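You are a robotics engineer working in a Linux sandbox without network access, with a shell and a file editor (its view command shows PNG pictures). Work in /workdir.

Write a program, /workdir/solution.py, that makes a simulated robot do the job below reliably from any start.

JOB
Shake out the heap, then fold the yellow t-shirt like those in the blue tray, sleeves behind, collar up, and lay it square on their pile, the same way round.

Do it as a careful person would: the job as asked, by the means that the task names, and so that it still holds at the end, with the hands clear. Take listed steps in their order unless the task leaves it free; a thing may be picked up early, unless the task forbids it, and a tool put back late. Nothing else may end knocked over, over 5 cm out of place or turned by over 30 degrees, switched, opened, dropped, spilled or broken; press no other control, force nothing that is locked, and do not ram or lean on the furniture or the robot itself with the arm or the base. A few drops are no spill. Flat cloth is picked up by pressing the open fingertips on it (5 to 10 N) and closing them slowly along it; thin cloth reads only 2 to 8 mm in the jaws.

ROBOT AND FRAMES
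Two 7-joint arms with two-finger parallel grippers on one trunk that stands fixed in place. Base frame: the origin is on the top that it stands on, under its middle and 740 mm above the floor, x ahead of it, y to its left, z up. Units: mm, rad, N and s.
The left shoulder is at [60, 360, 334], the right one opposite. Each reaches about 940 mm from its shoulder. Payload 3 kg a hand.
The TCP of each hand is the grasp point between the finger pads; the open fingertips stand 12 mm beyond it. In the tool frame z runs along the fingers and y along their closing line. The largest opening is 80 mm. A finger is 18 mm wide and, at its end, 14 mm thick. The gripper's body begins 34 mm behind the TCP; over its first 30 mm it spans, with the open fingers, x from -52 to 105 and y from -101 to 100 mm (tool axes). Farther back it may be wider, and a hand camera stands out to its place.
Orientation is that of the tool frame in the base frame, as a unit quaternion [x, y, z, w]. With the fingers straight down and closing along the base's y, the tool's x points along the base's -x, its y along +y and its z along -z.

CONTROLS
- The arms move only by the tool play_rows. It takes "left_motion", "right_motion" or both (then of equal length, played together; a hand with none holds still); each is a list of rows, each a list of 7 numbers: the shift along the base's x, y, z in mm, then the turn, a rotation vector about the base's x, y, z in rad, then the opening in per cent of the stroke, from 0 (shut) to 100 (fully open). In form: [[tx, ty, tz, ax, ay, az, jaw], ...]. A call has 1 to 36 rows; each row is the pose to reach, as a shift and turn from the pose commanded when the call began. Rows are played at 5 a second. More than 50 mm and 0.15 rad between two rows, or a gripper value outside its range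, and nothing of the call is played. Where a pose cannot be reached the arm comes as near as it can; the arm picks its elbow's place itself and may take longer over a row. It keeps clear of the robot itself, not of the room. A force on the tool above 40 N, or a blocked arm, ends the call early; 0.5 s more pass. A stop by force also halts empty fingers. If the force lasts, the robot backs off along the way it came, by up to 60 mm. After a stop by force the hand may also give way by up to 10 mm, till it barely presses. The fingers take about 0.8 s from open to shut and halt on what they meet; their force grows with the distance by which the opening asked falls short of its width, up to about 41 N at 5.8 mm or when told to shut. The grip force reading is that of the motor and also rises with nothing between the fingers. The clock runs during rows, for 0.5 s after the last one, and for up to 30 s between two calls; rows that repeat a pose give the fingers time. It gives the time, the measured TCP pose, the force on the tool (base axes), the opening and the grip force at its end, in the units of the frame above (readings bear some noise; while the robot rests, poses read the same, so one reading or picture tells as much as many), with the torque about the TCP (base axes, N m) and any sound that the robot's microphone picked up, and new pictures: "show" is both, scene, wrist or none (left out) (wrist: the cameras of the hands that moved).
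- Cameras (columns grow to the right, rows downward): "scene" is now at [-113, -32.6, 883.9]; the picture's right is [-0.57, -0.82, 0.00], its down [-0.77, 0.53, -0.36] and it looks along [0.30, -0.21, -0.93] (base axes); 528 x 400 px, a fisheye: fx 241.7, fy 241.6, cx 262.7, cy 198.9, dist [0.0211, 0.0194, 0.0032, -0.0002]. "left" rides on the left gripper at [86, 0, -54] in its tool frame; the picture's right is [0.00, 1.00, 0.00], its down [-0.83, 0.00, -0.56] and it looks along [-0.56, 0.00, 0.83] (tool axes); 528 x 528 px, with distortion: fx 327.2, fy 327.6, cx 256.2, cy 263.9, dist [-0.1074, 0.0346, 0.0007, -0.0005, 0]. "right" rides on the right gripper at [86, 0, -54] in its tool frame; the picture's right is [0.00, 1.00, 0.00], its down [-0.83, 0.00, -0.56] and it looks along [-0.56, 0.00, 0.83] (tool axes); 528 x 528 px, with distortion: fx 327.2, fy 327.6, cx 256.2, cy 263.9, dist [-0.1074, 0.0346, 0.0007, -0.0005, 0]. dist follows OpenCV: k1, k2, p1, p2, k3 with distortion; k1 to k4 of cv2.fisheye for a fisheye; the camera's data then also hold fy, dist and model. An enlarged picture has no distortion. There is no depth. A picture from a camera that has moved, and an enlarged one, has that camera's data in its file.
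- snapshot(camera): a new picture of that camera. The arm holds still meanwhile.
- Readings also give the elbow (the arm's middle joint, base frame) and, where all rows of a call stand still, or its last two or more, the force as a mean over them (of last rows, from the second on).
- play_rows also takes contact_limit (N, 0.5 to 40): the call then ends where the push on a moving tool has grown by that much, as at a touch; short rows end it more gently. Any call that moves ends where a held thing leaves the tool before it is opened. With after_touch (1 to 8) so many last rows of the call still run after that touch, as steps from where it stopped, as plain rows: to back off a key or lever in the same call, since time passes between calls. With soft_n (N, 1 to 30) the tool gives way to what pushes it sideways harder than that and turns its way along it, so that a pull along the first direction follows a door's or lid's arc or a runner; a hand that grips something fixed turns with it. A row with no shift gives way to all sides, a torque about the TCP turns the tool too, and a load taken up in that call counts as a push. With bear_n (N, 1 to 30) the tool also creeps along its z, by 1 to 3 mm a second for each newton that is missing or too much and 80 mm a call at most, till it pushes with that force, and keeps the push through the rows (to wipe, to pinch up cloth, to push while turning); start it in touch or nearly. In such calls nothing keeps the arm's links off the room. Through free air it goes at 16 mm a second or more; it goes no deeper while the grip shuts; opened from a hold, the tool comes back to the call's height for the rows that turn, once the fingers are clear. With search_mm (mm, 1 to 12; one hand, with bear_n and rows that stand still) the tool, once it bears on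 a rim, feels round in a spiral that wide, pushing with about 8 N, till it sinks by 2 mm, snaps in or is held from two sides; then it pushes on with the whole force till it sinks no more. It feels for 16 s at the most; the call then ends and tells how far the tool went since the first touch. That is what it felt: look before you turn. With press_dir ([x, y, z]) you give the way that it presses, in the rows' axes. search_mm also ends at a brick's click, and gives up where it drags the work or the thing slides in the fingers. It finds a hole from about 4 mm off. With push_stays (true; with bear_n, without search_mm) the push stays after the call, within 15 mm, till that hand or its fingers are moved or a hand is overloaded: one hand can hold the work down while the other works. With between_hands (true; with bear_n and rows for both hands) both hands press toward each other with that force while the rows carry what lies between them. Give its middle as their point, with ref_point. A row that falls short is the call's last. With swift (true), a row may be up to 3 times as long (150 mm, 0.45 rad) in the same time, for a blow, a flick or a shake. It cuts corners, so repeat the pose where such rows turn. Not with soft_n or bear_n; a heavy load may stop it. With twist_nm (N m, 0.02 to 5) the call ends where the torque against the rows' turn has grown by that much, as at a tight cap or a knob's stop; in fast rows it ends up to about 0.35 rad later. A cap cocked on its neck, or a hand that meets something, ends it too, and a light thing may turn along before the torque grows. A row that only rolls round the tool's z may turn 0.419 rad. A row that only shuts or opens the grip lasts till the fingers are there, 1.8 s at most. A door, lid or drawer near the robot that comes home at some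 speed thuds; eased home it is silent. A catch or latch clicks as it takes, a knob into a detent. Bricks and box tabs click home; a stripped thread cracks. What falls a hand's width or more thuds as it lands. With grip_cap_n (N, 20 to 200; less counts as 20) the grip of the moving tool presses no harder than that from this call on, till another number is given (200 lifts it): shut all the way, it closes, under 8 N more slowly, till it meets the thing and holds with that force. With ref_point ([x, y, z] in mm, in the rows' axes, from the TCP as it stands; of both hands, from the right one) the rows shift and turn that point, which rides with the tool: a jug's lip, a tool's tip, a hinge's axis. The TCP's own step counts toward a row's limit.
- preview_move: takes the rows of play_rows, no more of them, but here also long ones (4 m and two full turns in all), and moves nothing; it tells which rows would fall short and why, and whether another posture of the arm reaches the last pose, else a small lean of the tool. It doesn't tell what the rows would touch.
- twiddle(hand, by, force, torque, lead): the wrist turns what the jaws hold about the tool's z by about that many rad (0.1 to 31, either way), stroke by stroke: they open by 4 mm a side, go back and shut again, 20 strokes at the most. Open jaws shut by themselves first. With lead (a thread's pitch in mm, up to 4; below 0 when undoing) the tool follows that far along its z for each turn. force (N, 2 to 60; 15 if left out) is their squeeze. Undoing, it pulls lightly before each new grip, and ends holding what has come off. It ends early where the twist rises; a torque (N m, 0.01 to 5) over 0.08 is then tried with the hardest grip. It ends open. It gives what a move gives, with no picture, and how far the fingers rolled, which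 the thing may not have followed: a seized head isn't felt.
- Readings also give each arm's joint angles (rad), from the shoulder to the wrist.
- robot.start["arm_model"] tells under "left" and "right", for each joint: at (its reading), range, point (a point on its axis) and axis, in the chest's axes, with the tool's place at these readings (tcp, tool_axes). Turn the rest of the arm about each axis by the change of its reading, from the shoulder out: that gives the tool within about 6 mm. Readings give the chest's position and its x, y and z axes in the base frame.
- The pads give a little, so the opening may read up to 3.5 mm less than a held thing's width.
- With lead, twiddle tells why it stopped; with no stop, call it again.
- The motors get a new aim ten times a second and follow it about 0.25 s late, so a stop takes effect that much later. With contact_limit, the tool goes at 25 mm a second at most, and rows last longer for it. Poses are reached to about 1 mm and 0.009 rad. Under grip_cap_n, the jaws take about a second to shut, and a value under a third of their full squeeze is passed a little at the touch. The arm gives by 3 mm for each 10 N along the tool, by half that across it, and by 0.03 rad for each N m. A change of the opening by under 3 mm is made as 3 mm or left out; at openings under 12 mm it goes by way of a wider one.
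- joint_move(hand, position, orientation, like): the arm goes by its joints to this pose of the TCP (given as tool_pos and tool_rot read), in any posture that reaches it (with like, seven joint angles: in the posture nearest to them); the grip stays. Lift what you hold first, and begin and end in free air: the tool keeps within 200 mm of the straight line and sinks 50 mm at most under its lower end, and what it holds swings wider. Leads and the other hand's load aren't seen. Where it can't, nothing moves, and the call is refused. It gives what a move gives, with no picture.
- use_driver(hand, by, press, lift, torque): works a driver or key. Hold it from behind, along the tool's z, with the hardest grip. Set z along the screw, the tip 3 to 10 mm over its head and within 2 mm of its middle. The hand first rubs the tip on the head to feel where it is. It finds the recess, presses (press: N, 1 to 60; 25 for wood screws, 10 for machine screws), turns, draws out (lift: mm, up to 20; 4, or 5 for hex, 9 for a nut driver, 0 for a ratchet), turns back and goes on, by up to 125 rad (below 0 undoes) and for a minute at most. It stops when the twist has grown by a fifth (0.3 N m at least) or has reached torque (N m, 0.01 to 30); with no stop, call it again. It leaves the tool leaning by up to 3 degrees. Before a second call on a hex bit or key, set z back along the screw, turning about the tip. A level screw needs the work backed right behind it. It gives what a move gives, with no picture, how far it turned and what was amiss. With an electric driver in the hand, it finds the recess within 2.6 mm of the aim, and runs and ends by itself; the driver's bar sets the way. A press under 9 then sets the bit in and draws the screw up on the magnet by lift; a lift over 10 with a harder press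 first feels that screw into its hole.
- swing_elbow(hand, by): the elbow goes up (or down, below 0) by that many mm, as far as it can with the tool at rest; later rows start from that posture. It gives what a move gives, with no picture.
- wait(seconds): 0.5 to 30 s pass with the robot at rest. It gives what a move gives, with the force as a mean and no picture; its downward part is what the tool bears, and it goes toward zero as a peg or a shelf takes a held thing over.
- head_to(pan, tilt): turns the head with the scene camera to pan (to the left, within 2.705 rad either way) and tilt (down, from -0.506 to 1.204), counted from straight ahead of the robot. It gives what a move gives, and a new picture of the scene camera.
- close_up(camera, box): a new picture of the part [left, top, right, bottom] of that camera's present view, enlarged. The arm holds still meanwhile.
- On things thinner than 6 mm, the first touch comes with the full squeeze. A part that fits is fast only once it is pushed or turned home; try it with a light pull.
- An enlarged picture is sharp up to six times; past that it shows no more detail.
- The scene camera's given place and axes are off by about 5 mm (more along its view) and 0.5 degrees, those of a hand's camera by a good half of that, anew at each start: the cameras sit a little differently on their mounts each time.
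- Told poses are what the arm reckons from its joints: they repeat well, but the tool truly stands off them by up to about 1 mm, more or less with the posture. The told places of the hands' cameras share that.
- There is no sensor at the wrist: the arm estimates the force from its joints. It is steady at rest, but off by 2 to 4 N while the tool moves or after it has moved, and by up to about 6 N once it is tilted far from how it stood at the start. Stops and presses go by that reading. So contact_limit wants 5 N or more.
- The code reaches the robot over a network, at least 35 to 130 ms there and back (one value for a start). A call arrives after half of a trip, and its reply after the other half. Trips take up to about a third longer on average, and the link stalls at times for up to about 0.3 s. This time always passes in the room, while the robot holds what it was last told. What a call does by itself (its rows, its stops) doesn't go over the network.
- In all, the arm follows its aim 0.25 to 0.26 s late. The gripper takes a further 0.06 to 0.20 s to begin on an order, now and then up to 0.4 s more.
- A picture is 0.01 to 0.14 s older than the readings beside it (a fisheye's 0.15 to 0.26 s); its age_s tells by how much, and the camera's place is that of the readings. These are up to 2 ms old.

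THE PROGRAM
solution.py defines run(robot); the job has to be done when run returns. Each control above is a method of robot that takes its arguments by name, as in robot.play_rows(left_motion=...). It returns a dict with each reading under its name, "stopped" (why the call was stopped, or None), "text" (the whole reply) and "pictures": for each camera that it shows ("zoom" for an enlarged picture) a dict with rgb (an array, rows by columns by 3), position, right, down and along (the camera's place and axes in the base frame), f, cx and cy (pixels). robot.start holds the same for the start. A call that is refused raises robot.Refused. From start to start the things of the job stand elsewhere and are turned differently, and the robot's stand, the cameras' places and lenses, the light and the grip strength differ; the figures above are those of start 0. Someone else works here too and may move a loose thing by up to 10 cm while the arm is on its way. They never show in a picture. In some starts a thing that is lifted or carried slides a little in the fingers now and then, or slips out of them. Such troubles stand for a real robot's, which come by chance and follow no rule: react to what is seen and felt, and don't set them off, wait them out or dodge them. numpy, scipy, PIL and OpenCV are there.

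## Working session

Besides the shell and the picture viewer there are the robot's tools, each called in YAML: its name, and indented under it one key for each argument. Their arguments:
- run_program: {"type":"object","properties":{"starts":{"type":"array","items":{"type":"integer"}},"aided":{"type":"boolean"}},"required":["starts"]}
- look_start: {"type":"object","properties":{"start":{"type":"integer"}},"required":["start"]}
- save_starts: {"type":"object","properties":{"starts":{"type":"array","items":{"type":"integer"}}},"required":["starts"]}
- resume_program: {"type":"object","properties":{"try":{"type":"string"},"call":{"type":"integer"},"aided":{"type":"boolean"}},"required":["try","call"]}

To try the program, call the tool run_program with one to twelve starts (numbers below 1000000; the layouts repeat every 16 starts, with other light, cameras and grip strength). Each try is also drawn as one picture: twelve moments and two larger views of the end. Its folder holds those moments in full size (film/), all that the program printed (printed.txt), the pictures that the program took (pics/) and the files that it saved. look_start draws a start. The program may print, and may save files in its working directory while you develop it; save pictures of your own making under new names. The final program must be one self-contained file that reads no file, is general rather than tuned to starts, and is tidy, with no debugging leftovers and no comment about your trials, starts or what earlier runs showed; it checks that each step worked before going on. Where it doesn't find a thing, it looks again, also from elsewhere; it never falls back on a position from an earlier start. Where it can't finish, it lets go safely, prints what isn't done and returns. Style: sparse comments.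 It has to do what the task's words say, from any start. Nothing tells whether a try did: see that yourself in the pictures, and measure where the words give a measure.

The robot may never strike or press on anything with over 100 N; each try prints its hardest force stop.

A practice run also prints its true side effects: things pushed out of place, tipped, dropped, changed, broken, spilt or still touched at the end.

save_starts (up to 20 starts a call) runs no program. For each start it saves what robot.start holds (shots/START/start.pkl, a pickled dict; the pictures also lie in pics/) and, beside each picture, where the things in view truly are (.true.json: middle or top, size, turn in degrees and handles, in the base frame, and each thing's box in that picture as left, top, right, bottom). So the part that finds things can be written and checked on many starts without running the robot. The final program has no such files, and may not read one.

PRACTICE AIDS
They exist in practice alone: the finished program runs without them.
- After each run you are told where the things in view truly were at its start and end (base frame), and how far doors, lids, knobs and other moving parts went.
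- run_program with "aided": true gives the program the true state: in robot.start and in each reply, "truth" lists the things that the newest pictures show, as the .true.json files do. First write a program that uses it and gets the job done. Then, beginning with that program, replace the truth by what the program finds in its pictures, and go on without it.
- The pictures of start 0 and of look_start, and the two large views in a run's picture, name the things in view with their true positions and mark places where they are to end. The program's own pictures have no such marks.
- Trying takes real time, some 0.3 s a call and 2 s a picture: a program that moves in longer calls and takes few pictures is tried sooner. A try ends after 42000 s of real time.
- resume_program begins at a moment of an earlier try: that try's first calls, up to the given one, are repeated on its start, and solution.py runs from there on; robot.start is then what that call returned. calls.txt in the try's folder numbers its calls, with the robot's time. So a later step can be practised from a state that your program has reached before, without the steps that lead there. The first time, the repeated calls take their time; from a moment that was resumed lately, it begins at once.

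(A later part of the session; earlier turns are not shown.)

```bash
cd /workdir && sed -n 720,1003p src/c_job.py; cat src/d_dev.py
```

```text
    def fold_second_side(self, blob):
        fit = ShirtFit(blob, [self.frame])
        u, v = fit.outline.T
        folded = u[(blob.normals @ fit.frame.across > 0.7) & (u > 0)] - self.pile_size[0] / 2
        intact = fit.shortfalls[SHIRT[:, 0] < 60].max()
        note("half", folded.min().round(), np.median(folded).round(), folded.max().round(), "intact", intact.round(), "v", v.min().round(), v.max().round(), fit.frame.origin.round() - self.frame.origin.round(), round(wrap(fit.frame.angle - self.frame.angle)))  #DEV
        if not len(folded) or np.median(folded) < -24 or folded.max() > 22 or intact > 28:
            draw("badhalf", blob, fit)  #DEV
            return False
        return self.fold_side(fit, -1)

    def fold_across(self, strip):
        """Fold the collar end over onto the hem end."""
        width, length = self.pile_size
        frame, size = strip.box(self.frame.angle)
        points = [strip.edge_from(frame.world(s * (width / 2 - 24), 0), frame.along) for s in (-1, 1)]
        note("strip", size.round(), round(strip.area / size.prod(), 2)); profile(strip, self.frame); draw("strip", strip, marks=points)  #DEV
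        if abs(size[0] - width) > 24 or abs(size[1] - SHIRT_LENGTH) > 36 or strip.area < 0.82 * size.prod():
            return False
        crease = frame.world(0, size[1] / 2 - length - P["cin"]) @ frame.along
        shirt, docks = Frame(frame.world(0, size[1] / 2), frame.angle)[None], self.docks()
        slides = {s: (cross_fold_cost(self.table, shirt, s) + docks.stacking_cost(parcel_from(shirt, s)))[0] for s in SLIDES}
        fold = self.get_set(self.folds(points, frame.along, [crease] * 2, [32] * 2, slides, width=P["xw"], over=P["xo"], tilt=P["xt"], thickness=7))
        if not fold:
            return self.draw_strip(strip, frame)
        self.shifts = 0
        self.turn_over(fold, frame.along, "parcel")
        self.shirt_at = parcel_from(shirt[0], fold[-1]).origin
        return True

    def draw_strip(self, strip, frame):
        """Draw the strip along by its hem, so that its collar end comes within reach."""
        edges = share_out(*(strip.edge_from(frame.world(u, 0), -frame.along) for u in (-70, 70)))
        pinch = Pinch(self.table, edges, -frame.along, back_to_back(edges), over=8, tilt=8, thickness=7)
        choices = []
        for distance in (110, 80, 50):
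            ends = {h: vec(grip - distance * frame.along, 26) for h, grip in pinch.grips.items()}
            pull = {h: [at(vec(pinch.grips[h], 30)), at(end, leaning(h, end, back_to_back(edges)[h], True, pinch.apart))] for h, end in ends.items()}
            if min(self.table.room(end[:2]) for end in ends.values()) > 25:
                choices.append((pinch.then(pull), pull))
        choice = self.get_set(choices)
        if choice:
            self.pinch(pinch)
            self.arms.move(choice[1], 30.0)
            self.release(HANDS, 40, -25 * frame.along)
        return bool(choice)

    # Stacking

    def stack(self, blob):
        """Lay the folded shirt on the pile, or first make one of the moves that bring both within reach of both hands."""
        if not blob.shows_motif:
            return False
        parcel, size = blob.box(blob.motif_heading())
        self.porthole = parcel.local(blob.porthole())
        note("parcel", size.round(), round(blob.area / size.prod(), 2), self.porthole.round(), "at", parcel.origin.round(), round(wrap(parcel.angle)), len(blob.motif) * 4); draw("parcel", blob)  #DEV
        if np.any(np.abs(size - self.pile_size + [0, 8]) > [24, 32]) or blob.area < 0.8 * size.prod() or abs(self.porthole[0]) > 20:
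            return False
        self.hull_area = blob.hull() and blob.hull().area  #DEV
        docks = self.docks()
        costs = docks.costs_for(parcel[None])[:, 0]
        moves = [(costs[~docks.moved].min() - SLIDING * self.shifts**2, "lay", self.tray)]
        moves += [(costs[k], "slide", docks.frames[k]) for k in unlike_best(docks.frames, costs + 1e9 * ~docks.moved, 3)]
        moves += [(cost, "park", park) for cost, park in parking_places(self.table, docks, parcel)]
        moves = sorted(moves, key=lambda move: move[0])
        note("plans", [(int(c), m, *f.origin.astype(int).tolist(), int(wrap(f.angle))) for c, m, f in moves[:4]])  #DEV
        for _, move, place in (m for m in moves if m[0] < moves[0][0] + 12000):
            on_pile = self.tray.carried(Frame(self.pile.world(0, -P["kv"]), self.pile.angle), place)
            goal, level = (place, 0) if move == "park" else (on_pile, self.pile_top + 5)
            choice = (self.arms.pick if move == "slide" else self.get_set)(self.carries(blob, parcel, size, goal, level))
            if not choice:
                continue
            note("move", move, place.origin.round(), round(wrap(place.angle)))  #DEV
            self.shifts += 1
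            if move == "slide":
                self.slide_tray(place)
            else:
                self.carry(choice, goal, level)
                self.shirt_at = goal.origin
            return True
        raise Setback("the folded shirt cannot be brought to the pile")

    def docks(self):
        return Docks(self.table, self.tray, self.tray_size)

    def carries(self, blob, parcel, size, goal, level):
        """Ways to lift the folded shirt by the corners of its fold and to lay it down, collar end first, at that height."""
        depth = size[1] - P["width"] + 3
        high = self.pile_top + depth + 50

        def way(grips, yaws, turn):
            end = Frame(goal.origin, parcel.angle + turn)
            marks = [(parcel, 0.08 * depth, 0.4 * depth), (parcel, 0.25 * depth, depth + 20)]
            for share in np.linspace(0, 1, 2 + int(abs(turn) / 20)):
                behind = 0.25 * depth + share * (0.75 * depth + 15)
                marks.append((Frame(parcel.towards(end, share).origin, parcel.angle + share * turn), behind, high))
            marks += [(end, depth - 15, level + depth + 5), (end, 0.45 * depth, level + 0.62 * depth + TIP), (end, 0, level + P["low"])]
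            paths = {hand: [] for hand in HANDS}
            for hand, (frame, behind, z) in product(HANDS, marks):
                place = vec(frame.world(*parcel.local(grips[hand]) + [0, behind]), z)
                paths[hand].append(at(place, leaning(hand, place, yaws[hand] + frame.angle - parcel.angle, z < level + 100, size[0] - 2 * CORNER)))
            return paths

        choices = []
        for side in sorted((1, -1), key=lambda s: corner_cost(parcel, s, TAKING) + corner_cost(goal, s, LAYING)):
            edges = {h: blob.edge_from(parcel.world(side * SIDE[h] * (size[0] / 2 - CORNER), 0), -parcel.along) for h in HANDS}
            before, after = (wrap(f.angle + 90 + 90 * side) for f in (parcel, goal))
            yaws = {h: before - 90 * SIDE[h] for h in HANDS}
            pinch = Pinch(self.table, edges, -parcel.along, yaws, P["width"], 3, 18, 12)
            if max(abs(before), abs(after)) < 115:
                carry = partial(way, yaws=yaws, turn=after - before)
                choices.append((pinch.then(carry(pinch.grips)), pinch, carry))
        return choices

    def carry(self, choice, goal, level):
        arms, (_, pinch, way) = self.arms, choice
        paths = way(self.pinch(pinch))
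        for part, step in ((slice(2), 35.0), (slice(2, -3), EASY), (slice(-3, None), 30.0)):
            arms.move({h: paths[h][part] for h in HANDS}, step)
            self.check_grip(*HANDS)
            peek(self, "carry", point=(arms.place("left") + arms.place("right")) * [.5, .5, 0.3], half=200) if step > 35 or step < 35 else 0  #DEV
        if level:
            self.stage, self.stackings = "stacked", self.stackings + 1
        ends = {h: paths[h][-1][:3] - vec((P["width"] / 2 - 2) * goal.along, 0) for h in HANDS}
        arms.move({h: [at(end, jaw=P["width"] + 10, rows=5), at(), at(end + 35 * UP, rows=2)] for h, end in ends.items()}, EASY)
        if level:
            arms.move({h: [at(end + vec(4 * goal.along, 35), jaw=10, rows=3), at(end + vec(4 * goal.along, -6), rows=3)] for h, end in ends.items()}, EASY)
            with suppress(ForceStop):
                arms.move({h: [at(rows=8)] for h in HANDS}, EASY, bear_n=6, press_dir=[0, 0, -1])
        arms.move({h: [at(end + 40 * UP, rows=2), at(hover(h, end, level + 140))] for h, end in ends.items()}, EASY)

    def slide_tray(self, goal):
        """Take the tray by its rim and slide it to another place, or as far towards it as one grip allows."""
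        arms, choices = self.arms, []
        grips = sorted(rim_grips(self.tray, self.tray_size, goal), key=lambda option: option[0])
        for count, (cost, hand, way) in [*product((9, 7), grips[:3]), *product((5, 3), grips[:5])]:
            path = [at(vec(f.origin, drop_to_tips((0, 30, 0), 0) + 5), (f.angle, 30, 0)) for f in way[:count]]
            down = [at(path[0][:3] + 130 * UP, path[0][3:6], 20), at(path[0][:3] + 20 * UP)]
            choices.append(({hand: down + path, OTHER[hand]: [self.waiting(OTHER[hand])]}, hand, cost))
        choice = self.get_set(choices)
        if choice is None:
            raise Setback("the tray's rim is out of reach")
        paths, hand, cost = choice
        note("slide tray", hand, int(cost), paths[hand][2][:4].round(), paths[hand][-1][:4].round(), _S["pile"])  #DEV
        arms.move({hand: paths[hand][1:2]}, BRISK)
        arms.move({hand: paths[hand][2:3]}, SLOW, contact_limit=12)
        arms.move({hand: [at(jaw=0), at()]}, EASY)
        note("rim", arms.gap(hand))  #DEV
        if not arms.holds(hand):
            raise Setback("the tray's rim was missed")
        grip = Frame(arms.aim[hand][:2], arms.aim[hand][3])
        try:
            arms.move({hand: paths[hand][3:]}, 25.0)
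        finally:
            self.place_tray(grip.carried(self.tray, Frame(arms.aim[hand][:2], arms.aim[hand][3])))
        note("rim", arms.gap(hand)); peek(self, "tray", point=vec(goal.origin, 20), half=250)  #DEV
        arms.move({hand: [at(jaw=16), at(), at(paths[hand][-1][:3] + 40 * UP, rows=2), at(paths[hand][-1][:3] + 130 * UP)]}, EASY)

    def tray_at(self, goal, slack):
        return np.linalg.norm(self.tray.origin - goal.origin) < slack and abs(wrap(self.tray.angle - goal.angle)) < slack / 3

    def bring_tray(self, goal):
        """Slide the tray to a place, and see that it stands there."""
        for attempt in range(6):
            self.follow_tray()
            note("tray off", goal.local(self.tray.origin).round(), round(wrap(self.tray.angle - goal.angle), 1), _S["pile"])  #DEV
            if self.tray_at(goal, 14 + 4 * min(attempt + 2 * self.misses, 5)):
                return
            self.slide_tray(goal)
        raise Setback("the tray could not be slid to its place")

    def make_room(self):
        """Have the tray stand where it leaves room for the open shirt; tells whether it had to be moved."""
        goal = self.aside[-1] if self.aside else self.home
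        if self.tray_at(goal, 40):
            return False
        if self.aside and self.tray_at(self.home, 40):
            self.slide_tray(self.aside[0])
        self.bring_tray(goal)
        return True

    def lies_square(self):
        """Whether the pile has grown by a shirt that lies within its edges, the same way round."""
        blob = self.follow_tray()
        height = self.motif_height(blob) if blob.shows_motif else self.pile_top
        note("final height", height, truth_final()); draw("final", blob, marks=[self.pile.world(u * 94, v * 114) for u in (1, -1) for v in (1, -1)])  #DEV
        if height is None and self.misses < 2:
            raise Setback("the pile could not be measured")
        if height is not None and not 8 < height - self.pile_top < 60:
            return False
        outline = self.pile.local(blob.lifted(blob.outline, self.pile_top + 25))
        beyond = np.array([-outline.min(0), outline.max(0)]) - self.pile_size / 2
        off = self.pile.local(blob.lifted(blob.porthole(), self.pile_top + 35)) - self.porthole
        skew = wrap(blob.motif_heading() - self.pile.angle)
        note("FINAL beyond", beyond.round().tolist(), "off", off.round(), "skew", round(skew), "hull", blob.hull() and blob.hull().area, self.hull_area)  #DEV
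        return np.all(np.abs(beyond) < 21) and np.all(np.abs(beyond.sum(0)) < 23) and np.all(np.abs(off) < 22) and abs(skew) < 11

    def check_stack(self):
        if not self.tray_at(self.home, 14):
            self.bring_tray(self.home)
        square = self.lies_square()
        self.shirt_at = self.spot_shirt(self.overview())
        peek(self, "final", point=vec(self.pile.origin, 40), half=170); note("square", square); square or final_hook(self)  #DEV
        if self.shirt_at is not None:
            self.stage, self.lays = "loose", ["fold"]
        else:
            self.stage = "done" if square else "askew"

    def take_off(self):
        """Take a shirt that lies askew off the pile, to begin again."""
        self.make_room()
        self.shake_out(self.press_up(vec(self.pile.origin, self.pile_top + 70), 62))

    # The whole job

    def let_go(self):
        """Put down whatever is held, on the free top, and lift the hands clear."""
        arms = self.arms
        holding = [h for h in HANDS if arms.holds(h) and arms.place(h)[2] > 150]
        try:
            if holding:
                holder, other = holding[0], OTHER[holding[0]]
                arms.move({other: [at(jaw=80)]})
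                arms.move({other: [self.waiting(other)]})
                spot = self.table.roomiest(holder)
                arms.move({holder: [at(vec(spot, 560), (-60 * SIDE[holder], -20, 0)), at(vec(spot, 110), (-60 * SIDE[holder], 0, 0))]}, BRISK)
        except Setback as why:
            print("Could not put the shirt down:", why)
        for step in (lambda h: at(arms.place(h) + 4 * UP, jaw=50), lambda h: at(vec(arms.place(h)[:2], max(arms.place(h)[2], 120)))):
            for hand in HANDS:
                with suppress(Setback):
                    arms.move({hand: [step(hand)]}, EASY)
        with suppress(Setback):
            self.stand_by()
        self.shirt_at = None

    def advance(self):
        """Look at the shirt and take the next step; one that is not as the last step should have left it is opened up again."""
        if self.table is None:
            self.survey()
        if self.stage == "stacked":
            return self.check_stack()
        if self.stage == "askew":
            return self.take_off()
        if self.stage != "parcel":
            self.make_room()
        elif (pile := self.follow_tray()).shows_motif:
            self.note_pile(pile)
        blob = self.see_shirt(*{"parcel": (450, 12), "strip": (620, 6)}.get(self.stage, ()))
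        step = {"half": self.fold_second_side, "strip": self.fold_across, "parcel": self.stack}.get(self.stage)
        if step and not (self.misses < 3 and step(blob)):
            note("REJECTED", self.stage); rejected_hook(self)  #DEV
            self.stage, self.lays, step = "loose", ["fold"], None
        if not step and not self.make_room():
            self.open_up(blob)

    def give_up(self):
        problem = "does not lie square" if self.stage in ("askew", "stacked") else "is not folded"
        print(f"Not done: the shirt {problem} on the pile.")
        try:
            if self.home and not self.tray_at(self.home, 14):
                self.bring_tray(self.home)
        except Setback as why:
            print("Not done: the tray is not back in its place;", why)
        self.let_go()


def run(robot):
    job = Job(robot)
    for _ in range(50):
        try:
            job.advance()
            job.misses = 0
        except Setback as why:
            print("Trying again:", why)
            note("SETBACK", why); setback_hook(job)  #DEV
            job.misses += 1
            job.let_go()
        if job.stage == "done":
            return
        if job.misses > 7 or job.stage == "askew" and job.stackings > 3:
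            break
    job.give_up()


# ---- development harness ----
import os, time, traceback, pickle
_LOG = open("log.txt", "w"); _T0 = time.time(); _S = {"n": 0, "truth": None, "clock": 0, "calls": 0, "setbacks": 0}
class _Quit(Exception): pass
def note(*a): print("[%d %.0fs]" % (_S["calls"], _S["clock"]), *a, file=_LOG, flush=True)
def _brief(t): return " ".join("%s=%s" % (k[:4], str(np.array(t[k]).astype(int).tolist()).replace(" ", "")) for k in ("centre", "corners", "own_corners", "neck", "top_z") if k in t)
def _save(tag, im):
    _S["n"] += 1; cv2.imwrite("d%02d_%s.png" % (_S["n"], tag), im)
def draw(tag, blob, fit=None, marks=(), upright=False):
    if blob is None: return
    v = blob.view
    if not upright:
        c = (blob.outline.min(0) + blob.outline.max(0)) / 2; h = max(np.ptp(blob.outline, axis=0).max() / 2 + 30, 170)
        v = View.level(v.picture, c, (h, h), v.origin[2], h / 200)
    o = np.clip(v.rgb, 0, 255).astype(np.uint8)[:, :, ::-1].copy(); o[~v.seen] //= 2
    px = lambda q: tuple(((q - v.low) / v.res).astype(int).tolist())
    for q in blob.outline[::3]: cv2.circle(o, px(q), 0, (255, 255, 255), -1)
    if fit is not None:
        for q, m in zip(fit.frame.world(SHIRT[:, :1], SHIRT[:, 1:]), 1.0 * (fit.shortfalls < 13)): cv2.circle(o, px(q), 1, (0, int(255 * m), int(255 * (1 - m))), -1)
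    for q in marks: cv2.circle(o, px(q), 3, (255, 0, 255), -1)
    _save(tag, np.ascontiguousarray(o[::-1] if upright else np.rot90(o)[:, ::-1]))
    t = _S["truth"] or {}
    note("draw", _S["n"], tag, _brief(t))
def peek(job, tag, camera=None, point=None, half=300):
    a = job.arms
    if camera: _save(tag, a.picture(camera)["rgb"][:, :, ::-1]); return
    if point is None:
        hs = [h for h in HANDS if a.aim[h][6] == 0] or HANDS
        point = np.mean([a.place(h) for h in hs], 0); point[2] = max(point[2] - 120, 0)
    _save(tag, a.enlarged(job.scene, point, half)["rgb"][:, :, ::-1])
    t = _S["truth"] or {}
    note("peek", _S["n"], tag, _brief(t), _S.get("pile"))
def profile(blob, frame):
    q = frame.local(blob.outline)
    note("profile", [(int(b[:, 0].min()), int(b[:, 0].max())) for b in (q[np.abs(q[:, 1] - v) < 12] for v in (-40, -100, -170, -240, -310, -390)) if len(b)], "v", int(q[:, 1].min()), int(q[:, 1].max()))
def keep(tag, picture):
    p = dict(picture); p["rgb"] = cv2.imencode(".jpg", np.asarray(p["rgb"]), [1, 93])[1]
    pickle.dump(p, open("k%03d_%s.pkl" % (_S["calls"], tag), "wb"))
def _top():
    p = [q for q in _S.get("pile") or [] if q[2] > 28]
    return Frame(p[0][:2], p[0][3] + 90) if p else None
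def truth_pile(frame):
    t = _top(); return t and ("err", t.local(frame.origin).round(), round(wrap(frame.angle - t.angle), 1))
def truth_final():
    t, s = _top(), _S["truth"]
    return t and s and ("TRUE centre %s corners %s neck %s top %s piles %s" % (t.local(np.array(s["centre"][:2])).round(), t.local(np.array(s["corners"])[:, :2]).astype(int).tolist(), t.local(np.array(s["neck"][:2])).round(), s["top_z"], _S["pile"]))
def rejected_hook(job):
    _S["rejects"] = _S.get("rejects", 0) + 1
    if _S["rejects"] > LIMITS["rejects"]: raise _Quit()
def final_hook(job):
    _S["finals"] = _S.get("finals", 0) + 1
    if _S["finals"] > LIMITS.get("finals", 9): raise _Quit()
def setback_hook(job):
    _S["setbacks"] += 1
    if job.scene is not None: peek(job, "setback", half=400)
    if _S["setbacks"] > LIMITS["setbacks"]: raise _Quit()
def _elbow(h, r):
    e = (np.array(r[h + "_elbow"][:2]) - SHOULDER[h]) * [1, SIDE[h]]
    return "(%d,%d)" % ((e[1] - e[0]) / 2**.5, e[1])
class _Proxy:
    def __init__(s, robot): s.r = robot; s.start = robot.start; s.Refused = robot.Refused; s.see(robot.start)
    def see(s, r):
        for t in r.get("truth") or []:
            if t["name"] == "yellow t-shirt": _S["truth"] = t
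        _S["pile"] = [(*map(int, t["centre"]), int(t["yaw"])) for t in r.get("truth") or [] if "yaw" in t and t["name"] != "yellow t-shirt"] or _S.get("pile")
        _S["clock"] = r.get("clock", _S["clock"])
    def __getattr__(s, name):
        def f(**k):
            if _S["clock"] > LIMITS["clock"] or time.time() - _T0 > LIMITS["real"]: raise _Quit()
            try: r = getattr(s.r, name)(**k)
            except s.Refused as e: note("REFUSED", name, e); raise
            _S["calls"] += 1; s.see(r)
            extra = [l for l in r.get("text", "").split("\n") if l and not l.startswith(("left_", "right_", "clock", "chest", "head pan", "left joints", "right joints", "pictures", "truth", "stops so far", "taken", "stopped in")) and "times; it has" not in l]
            extra = [l for l in extra if not l.startswith(("played", "every row")) and "hardest press" not in l]
            if extra or r.get("stopped"): note("  TEXT", name, r.get("stopped"), " | ".join(extra)[:400])
            if name in ("play_rows", "joint_move", "swing_elbow"):
                note("  mv %.0f" % (time.time() - _T0), *["%s %s F%s g%.1f q%s e%s" % (h[0], np.round(r[h + "_tool_pos"]).astype(int).tolist(), np.round(r[h + "_ft_force"]).astype(int).tolist(), r[h + "_finger_gap"], np.round(r[h + "_joint angles"], 1).tolist(), _elbow(h, r)) for h in HANDS if h + "_motion" in k or k.get("hand") == h])
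            return r
        return f
_run = run
def run(robot):
    try: start = int(os.getcwd().split("start")[-1].split("_")[0])
    except ValueError: start = -1
    number = int(os.path.basename(os.getcwd())[:3]) if os.path.basename(os.getcwd())[:3].isdigit() else 0
    v = VARIANTS.get("run%d" % number, VARIANTS.get(start, {})); P.update(v); note("start", start, v, time.strftime("%H:%M:%S"))
    try: globals().get("dev_main", _run)(_Proxy(robot)); note("END")
    except _Quit: note("QUIT"); print("quit")
    except Exception: note(traceback.format_exc()); print("EXC")
```

```bash
cd /workdir && cat dev/mock.py; cat dev/t11.py; cat dev/t13.py; cat dev/ld.py; nproc
```

```text
import sys,os,pickle,json,glob,numpy as np,cv2,importlib.util,time
sys.path.insert(0,'/workdir/dev')
from kin import Arm
from scipy.spatial.transform import Rotation as Rot
st=int(sys.argv[1]); L=st%16; face=int(sys.argv[2]) if len(sys.argv)>2 else 1
d=f'/tmp/mock/m_start{st}'; os.system(f'rm -rf {d}'); os.makedirs(d); os.chdir(d)
sp=importlib.util.spec_from_file_location('S','/workdir/solution.py'); S=importlib.util.module_from_spec(sp); sp.loader.exec_module(S)
LAY={0:(550,160,47,271,30,500),1:(479,-511,-43,397,-196,550),2:(747,453,47,454,375,480),3:(410,-444,-44,345,-93,534),4:(406,-439,-46,334,-119,542),5:(815,385,47,490,325,490),6:(820,360,47,515,283,490),7:(489,753,91,322,470,710),8:(420,-425,-41,330,-91,534),9:(815,415,47,519,374,490),10:(509,543,93,364,270,710),11:(392,-452,-44,345,-105,534),12:(354,-483,-43,362,-110,534),13:(525,535,89,348,249,726),14:(421,648,93,377,376,720),15:(531,117,42,189,78,475)}[L]
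F=S.Frame(LAY[:2],LAY[2]+90)
def rect(F,w,l,z): return np.array([S.vec(F.world(u*w/2,v*l/2),z) for u,v in((1,1),(1,-1),(-1,-1),(-1,1))])
TPL=np.vstack([S.HALF_SHIRT,S.HALF_SHIRT[-2:0:-1]*[-1,1]]); ROC=np.array([(0,-102),(15,-130),(30,-202),(-30,-202),(-15,-130)],float)
Y,N=(200,160,50),(60,65,100)
def lift(P,z=3): return np.c_[P,np.full(len(P),z)]
def fold(polys,p,n):
    out=[]
    for P in polys:
        Q=S.resample(P,4)[0]; s=(Q-p)@n
        if (s<0).sum()>2: out.append(Q-np.maximum(s,0)[:,None]*n*1.0 if 0 else Q[s<=0])
        if (s>0).sum()>2: out.append((Q-2*s[:,None]*n)[s>0])
    return out
class R:
    class Refused(Exception): pass
    def __init__(s):
        s.s0=pickle.load(open(f'/workdir/shots/{L}/start.pkl','rb')); s.arm={h:Arm(h) for h in S.HANDS}
        s.p={h:np.array(s.s0[h+'_tool_pos']) for h in S.HANDS}; s.R={h:Rot.from_quat(s.s0[h+'_tool_rot']) for h in S.HANDS}; s.j=dict(left=100,right=100)
        for h in S.HANDS: s.arm[h].q=np.array(s.s0[h+'_joint angles'])
        s.t=0; s.pan=0; s.state='heap'; s.polys=[]; s.motif=None; s.held={}; s.L=385; s.start=s.read(); s.worst={}
    def read(s,**k):
        r=dict(stopped=None,text='',clock=s.t,pictures={},**k)
        for h in S.HANDS: r.update({h+'_elbow':s.arm[h].fk(s.arm[h].q)[2][3].tolist(),h+'_tool_pos':s.p[h].tolist(),h+'_tool_rot':s.R[h].as_quat().tolist(),h+'_finger_gap':max(s.j[h]*.8,3.),h+'_ft_force':[0,0,0],h+'_joint angles':s.arm[h].q.tolist()})
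        return r
    def joint_move(s,hand,like,**k): s.arm[hand].q=np.array(like); s.arm[hand].move(s.p[hand],s.R[hand].as_matrix(),False); s.arm[hand].move(s.p[hand],s.R[hand].as_matrix(),False); s.t+=2; return s.read()
    def preview_move(s,**k): r=s.read(); r['text']='every row is in reach'; return r
    def play_rows(s,swift=False,bear_n=0,press_dir=0,**k):
        M={h:np.array(k[h+'_motion']) for h in S.HANDS if h+'_motion' in k}; n=len(next(iter(M.values()))); assert 1<=n<=36
        p0,R0=dict(s.p),dict(s.R); lim=3 if swift else 1; prev=dict(s.p)
        for i in range(n):
            for h,m in M.items():
                assert len(m)==n
                p=p0[h]+m[i,:3]; Rr=Rot.from_rotvec(m[i,3:6])*R0[h]
                assert np.linalg.norm(p-s.p[h])<=50*lim and (Rr*s.R[h].inv()).magnitude()<=.15*lim,(h,i,p-s.p[h],(Rr*s.R[h].inv()).magnitude())
                e,mg=s.arm[h].move(p,Rr.as_matrix(),False)
                if e>3 or mg<0.05: s.worst[(S._S['calls']+1,h)]=(p.round().tolist(),round(e),round(mg,2),s.arm[h].q.round(1).tolist())
                s.p[h],s.R[h]=p,Rr; el=(s.arm[h].fk(s.arm[h].q)[2][3][:2]-S.SHOULDER[h])*[1,S.SIDE[h]]; w=(el[1]-el[0])/2**.5
                if w>85: s.worst[(S._S['calls']+1,h,'elbow')]=(p.round().tolist(),round(w))
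            closed=[h for h,m in M.items() if m[i,6]==0 and s.j[h]>0]; opened=[h for h,m in M.items() if m[i,6]>0 and s.j[h]==0]
            for h,m in M.items(): s.j[h]=m[i,6]
            if closed: s.close(closed)
            if opened: s.open(opened)
            elif len(s.held)==2 and s.p['left'][2]>150: s.high=(s.p['left']+s.p['right'])[:2]/2
        s.t+=0.6+0.22*n; return s.read()
    def close(s,hs):
        for h in hs: s.held[h]=s.p[h].copy()
        if s.state=='heap': s.state='hang'
        elif s.state=='hang': s.state='diag'; s.last=hs[0]
        elif s.state=='laid': s.state='side'
        elif s.state=='sidelaid': s.state='shoulders'
    def open(s,hs):
        l,r=s.p['left'][:2],s.p['right'][:2]; mid=(l+r)/2
        if s.state=='diag' and len(hs)==1: s.state='hang'; s.L=475
        elif s.state in('diag','shoulders','side'):
            c=S.left_of(S.unit(l-r)); c=c*np.sign(c@(mid-s.high))
            if s.state=='diag':
                A,B=np.array([-150,-405.]),np.array([235,-115.]); e=S.unit(B-A); nrm=-S.left_of(e); w=S.unit(s.p[s.last][:2]-mid)
                T=lambda P:mid+((P-(A+B)/2)@e)[:,None]*w+((P-(A+B)/2)@nrm)[:,None]*c
                s.polys=[T(P) for P in fold([TPL],A+10*nrm,nrm)]; s.motif=T(ROC); s.state='laid'
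            elif s.state=='side':
                w=S.unit(l-r)*face; f=S.Frame(mid-150*c+255*w,S.heading(w)); s.polys=[f.world(np.clip(TPL[:,:1],-190,190),np.minimum(TPL[:,1:],-60))]; s.motif=None; s.state='sidelaid'
            else:
                f=S.Frame(mid-398*c,S.heading(-c)); s.folds=0; s.polys=[f.world(TPL[:,:1],TPL[:,1:])]; s.motif=None; s.state='flat'; s.f=f
        elif s.state=='flat' and len(hs)==2:
            a,b=s.held['left'][:2],l; s.folds+=1; n=S.unit(a-b)
            if s.folds<3: n=s.f.across*np.sign(s.f.across@n); s.polys=fold(s.polys,s.f.origin+90*n,n)
            else: g=S.Frame((l+r)/2+70*s.f.along,s.f.angle+180); s.polys=[rect(g,184,215,0)[:,:2]]; s.motif=g.world(ROC[:,:1],ROC[:,1:]+110)
        elif s.state=='flat': s.polys=[]
        for h in hs: s.held.pop(h,None)
    def render(s,c,shape):
        im=np.full((*shape,3),(120,110,110),np.uint8); far=S.direction(LAY[2]+90) if LAY[2]<0 else -S.direction(LAY[2]+90)
        T=S.Frame(far*(LAY[5]-400),S.heading(far)); Pf=lambda P:F.world(P[:,:1],P[:,1:]+114)
        items=[(rect(T,2000,800,0),(200,160,120)),(rect(F,230,290,8),(90,165,195)),(rect(F,189,229,10),Y),(rect(F,189,229,46),Y),(lift(Pf(ROC),46),N),(lift(Pf([0,-145]+8*S.direction(np.arange(0,360,40.))),46),(230,230,220))]
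        if s.state=='heap': items.append((lift(np.array(LAY[3:5])+100*S.direction(np.arange(0,360,20.)),40),Y))
        elif s.state=='hang':
            p=s.p[next(iter(s.held))]; a=S.vec(S.left_of(S.unit(p[:2]-c['position'][:2])),0); items.append((np.array([p,p+50*a-(s.L-80)*S.UP,p-s.L*S.UP+[15,-12,0],p-50*a-(s.L-80)*S.UP]),Y))
        elif s.state in('shoulders','diag','side'):
            l,r=s.p['left'],s.p['right']; items.append((np.array([l,r,r-360*S.UP,l-360*S.UP]),Y))
            if face<0: items.append(((l+r)/2+np.c_[ROC[:,0]*0,ROC[:,0],-410-ROC[:,1]],N))
        else:
            items+=[(lift(P),Y) for P in s.polys]
            if s.motif is not None: items+=[(lift(s.motif),N),(lift(0.3*s.motif[0]+0.35*(s.motif[1]+s.motif[4])*1.0+0.35*(s.motif[1]+s.motif[4]-2*s.motif[0])+6*S.direction(np.arange(0,360,40.))),(230,230,220))]
        for P,col in items:
            Q=np.vstack([np.linspace(a,b,max(2,int(np.linalg.norm(a-b)/30))) for a,b in zip(P,np.roll(P,-1,0))]); U=S.project(c,Q); U=U[U[:,0]>-9e3]
            if len(U)>2: cv2.fillPoly(im,[np.round(U*8).astype(np.int32)],col,cv2.LINE_AA,3)
        return dict(c,rgb=im)
    def scene(s):
        al=np.r_[S.direction(np.degrees(s.pan))*np.cos(.95),-np.sin(.95)]; r=np.r_[-S.left_of(S.direction(np.degrees(s.pan))),0]
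        return dict(s.s0['pictures']['scene'],position=np.array([-100,0,890.]),along=al,right=r,down=np.cross(al,r))
    def head_to(s,pan,tilt): s.pan=pan; s.t+=1.4; r=s.read(); r['pictures']['scene']=s.render(s.scene(),(400,528)); return r
    def snapshot(s,camera):
        r=s.read(); s.t+=.1
        if camera=='scene': r['pictures']['scene']=s.render(s.scene(),(400,528)); return r
        Q=s.R[camera]; c=dict(s.s0['pictures'][camera],position=s.p[camera]+Q.apply([86,0,-54]),right=Q.apply([0,1,0]),down=Q.apply([-.829,0,-.559]),along=Q.apply([-.559,0,.829]))
        r['pictures'][camera]=s.render(c,(528,528)); return r
    def close_up(s,camera,box):
        c=s.scene(); m=np.array([box[0]+box[2],box[1]+box[3]])/2-[c['cx'],c['cy']]; t=np.linalg.norm(m)/c['f']; m=S.unit(m)
        al=np.cos(t)*c['along']+np.sin(t)*(m[0]*c['right']+m[1]*c['down']); rt=S.unit(np.cross(c['down'],al))
        z=dict(position=c['position'],along=al,right=rt,down=np.cross(al,rt),f=264/np.tan((box[2]-box[0])/2/c['f']),cx=264,cy=264)
        r=s.read(); r['pictures']['zoom']=s.render(z,(528,528)); return r
S.Job.snagged=lambda s,h:False
r=R(); S.LIMITS['real']=1e9; S.run(r)
log=open('log.txt').read()
print('==',st,face,'t=%.0f'%r.t,[l.split('] ',1)[-1] for l in log.split('\n') if any(k in l for k in(' place ','SETBACK','carry','END','QUIT','REJ','laid','top '))])
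if 'Traceback' in log: print(log[log.index('Traceback'):][-900:])
for k,v in list(r.worst.items())[:4]: print('   IK',k,str(v).replace('np.float64',''))
from ld import *
import time
ED={0:[(-46,506),(44,416)],1:[(46,538),(-44,609)],2:[(-46,402),(43,765)],3:[(46,545),(-44,513)],4:[(44,525),(-46,507)],5:[(-45,515),(44,757)],6:[(-46,522),(43,756)],7:[(0,718),(89,663)],8:[(44,542),(-45,507)],9:[(-45,470),(44,803)],10:[(-1,718),(89,461)],11:[(45,534),(-45,508)],12:[(44,542),(-46,503)],13:[(-1,714),(89,454)],14:[(0,702),(90,552)],15:[(-46,458),(43,378)]}
SZ=np.array([228.,288])
def table(L):
    T=S.Frame(TRAY[L][:2],TRAY[L][2]+90.); t=S.Table.__new__(S.Table); t.pile=T; t.edges=[(S.direction(a),o) for a,o in ED[L]]; return t,T
def spread(t,docks,way,held_at=-70,half=135):
    by_hem=held_at<-213; depth=-held_at if by_hem else 426+held_at
    outline=[(s*u,held_at-v if by_hem else v-held_at,w) for s in (1,-1) for u,v,w in ((60,10,4),(130,-40,1),(250,-105,2),(205,-188,1),(170,-426,4),(160,-300,1),(0,-426,1))]
    sh=lambda f:S.Frame(f.world(0,held_at if by_hem else -held_at),f.angle+180*by_hem)
    def first(f,_):
        s=sh(f); return S.side_fold_cost(t,s)+np.min([S.cross_fold_cost(s,k) for k in (0,60,120)],0)
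    def second(f,_):
        s=sh(f); return np.min([S.finish_cost(docks,s,k) for k in (0,60,120)],0)-np.min([S.cross_fold_cost(s,k) for k in (0,60,120)],0)
    c,f,side=S.rank_places(t,outline,half,depth+37,(way,),(first,second))[0]
    return c,sh(f)
def plot(t,T,docks,c,s,name):
    s1=s[None] if np.ndim(s.angle) else S.Frame(s.origin[None],np.array([s.angle]))
    fin=[S.finish_cost(docks,s1,k)[0] for k in (0,60,120)]; k=60*int(np.argmin(fin)); P=S.Frame(s1.world(0,k-340),s1.angle+180); d=np.argmin(docks.table_of_costs(P)[:,0]); D=docks.frames[d]
    print(name,'cost %d'%c,s.origin.round(),int(S.wrap(s.angle)),'side %d cross %d slide %d dock %d (%d) at'%(S.side_fold_cost(t,s1)[0],S.cross_fold_cost(s1,k)[0],k,docks.cost(P)[0],docks.costs[d]),D.origin.round(),int(S.wrap(D.angle)))
    im=np.zeros((215,250,3),np.uint8); px=lambda q:(int(125-q[1]/5.5),int(195-q[0]/5.5))
    g=np.stack(np.meshgrid((125-np.arange(250))*5.5,(195-np.arange(215))*5.5)[::-1],-1); im[t.inside(g)>0]=(60,80,100); im[t.from_robot(g)<0]=(120,120,120)
    def box(F,w,l,c):
        cv2.polylines(im,[np.array([px(F.world(u*w/2,v*l/2)) for u,v in((1,1),(1,-1),(-1,-1),(-1,1))])],True,c); cv2.line(im,px(F.origin),px(F.world(0,l/2)),c)
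    box(T,228,288,(255,150,0)); box(D,228,288,(255,255,0)); box(P[0],190,225,(255,255,255))
    cv2.polylines(im,[np.array([px(s.world(u,v)) for u,v in S.SHIRT])],True,(0,200,255))
    cv2.putText(im,'%s %d'%(name,c),(3,12),0,.45,(0,255,0),1); return im
if __name__=='__main__':
    ims=[]
    for L in (1,3,4,8,11,12,2,5,6,9,7,10,13,14,0,15):
        t,T=table(L); t0=time.time(); docks=S.Docks(t,T,SZ); t1=time.time()
        for way in (1,-1): ims.append(plot(t,T,docks,*spread(t,docks,way),'L%d w%d'%(L,way)))
    print(t1-t0,(time.time()-t1)/2); sheet(ims,8)
from t11 import *
from multiprocessing import Pool
N,A=S.direction(-46.),S.direction(44.)
def ext(L):
    t,T=table(L); far=ED[L][0][1]; seam={0:395,15:400}[L]
    t.inside=lambda p:np.minimum(far-p@N,np.maximum(seam-p@A,np.minimum(630-p@A,p@N-(far-460))))
    return t,T
def spread2(t,way,held_at=-70,half=135,n=1):
    by_hem=held_at<-213; depth=-held_at if by_hem else 426+held_at
    outline=[(s*u,held_at-v if by_hem else v-held_at,w) for s in (1,-1) for u,v,w in ((60,10,4),(130,-40,1),(250,-105,2),(205,-188,1),(170,-426,4),(160,-300,1),(0,-426,1))]
    sh=lambda f:S.Frame(f.world(0,held_at if by_hem else -held_at),f.angle+180*by_hem)
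    first=lambda f,_:S.side_fold_cost(t,sh(f))+np.min([S.cross_fold_cost(sh(f),k) for k in (0,60,120)],0)
    c,f,side=S.rank_places(t,outline,half,depth+37,(way,),(first,))[0]
    return c,sh(f)
def job(a):
    L,n,al,turn=a; t,T=ext(L); G=S.Frame((n*N+al*A)[None],np.array([T.angle+turn]))
    sc=S.slide_cost(t,T,SZ,G)[0]-3*S.lack(t.inside(G.origin),90)[0]+3*S.lack(t.inside(G.origin),60)[0]
    if sc>12000: return None
    t.pile=G[0]; r=[spread2(t,w) for w in (1,-1)]
    return (L,n,al,turn,int(sc),[(int(c),f.origin.round().tolist(),int(S.wrap(f.angle))) for c,f in r])
if __name__=='__main__':
    for L in (4,2,9):
        t,T=table(L); print(L,[(int(c),f.origin.round().tolist(),int(S.wrap(f.angle))) for c,f in [spread2(t,w) for w in (1,-1)]])
    for L in (0,15):
        far=ED[L][0][1]
        args=[(L,n,al,tn) for n in range(far-60,90,-70) for al in (-10,30,70,530,570) for tn in (-45,0,45)]
        R=[r for r in Pool(8).map(job,args) if r]
        for r in sorted(R,key=lambda r:r[4]+r[5][0][0]+r[5][1][0])[:7]: print(r)
import sys,os,glob,pickle,re,cv2,numpy as np
os.chdir('/tmp'); sys.path.insert(0,'/workdir'); import solution as S
def load(f):
    p=pickle.load(open(f,'rb')); p['rgb']=cv2.imdecode(p['rgb'],1); return p
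def sheet(ims,cols,out='/workdir/view/m.png'):
    H=max(i.shape[0] for i in ims); W=max(i.shape[1] for i in ims); rows=(len(ims)+cols-1)//cols; M=np.zeros((rows*H,cols*W,3),np.uint8)
    for k,i in enumerate(ims): M[k//cols*H:k//cols*H+i.shape[0],k%cols*W:k%cols*W+i.shape[1]]=i
    cv2.imwrite(out,M)
def bgr(v): return np.clip(v.rgb,0,255).astype(np.uint8)[:,:,::-1].copy()
def dot(im,v,q,col=(255,0,255),r=2): cv2.circle(im,tuple(((q-v.low)/v.res).astype(int).tolist()),r,col,-1)
TRAY={0:(550,160,47),1:(479,-511,-43),2:(747,453,47),3:(410,-444,-44),4:(406,-439,-46),5:(803,395,46),6:(820,360,47),7:(489,753,91),8:(420,-425,-41),9:(835,428,43),10:(509,543,93),11:(392,-452,-44),12:(354,-483,-43),13:(525,535,89),14:(421,648,93),15:(531,117,42)}
def blob_of(e):
    v=S.View.level(load(e['f']),e['c'],(400,400)); F=S.Frame(e['tray'][:2],e['tray'][2]+90)
    off=np.linalg.norm(np.maximum(np.abs(F.local(v.grid()))-[100,120],0),axis=-1)>14
    return v.cloths(6000,off)[0]
def tile(b,e,pts=(),text='',H=224):
    c=(b.outline.min(0)+b.outline.max(0))/2; h=max(np.ptp(b.outline,axis=0).max()/2+25,170); v=S.View.level(b.view.picture,c,(h,h),3,2*h/H); im=bgr(v)[:H,:H].copy()
    for q,col in pts: dot(im,v,q,col,1)
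    im=np.ascontiguousarray(np.rot90(im)[:,::-1]); cv2.putText(im,e['name'],(3,12),0,.42,(0,255,0),1); cv2.putText(im,text,(3,H-5),0,.45,(255,255,255),1); return im
2
```

```bash
cd /workdir; ls runs | tail -30; ls shots | tr '\n' ' '
```

```text
021_start58
021_start60
021_start61
021_start63
022_start1
022_start10
022_start12
022_start2
022_start3
022_start5
022_start7
022_start9
023_start61
024_start61
025_start65
025_start66
025_start67
025_start68
025_start69
025_start70
025_start71
025_start72
025_start73
025_start75
025_start77
025_start78
026_start10
026_start13
026_start14
026_start7
0 1 10 11 12 13 14 15 2 3 4 5 6 7 8 9 
```

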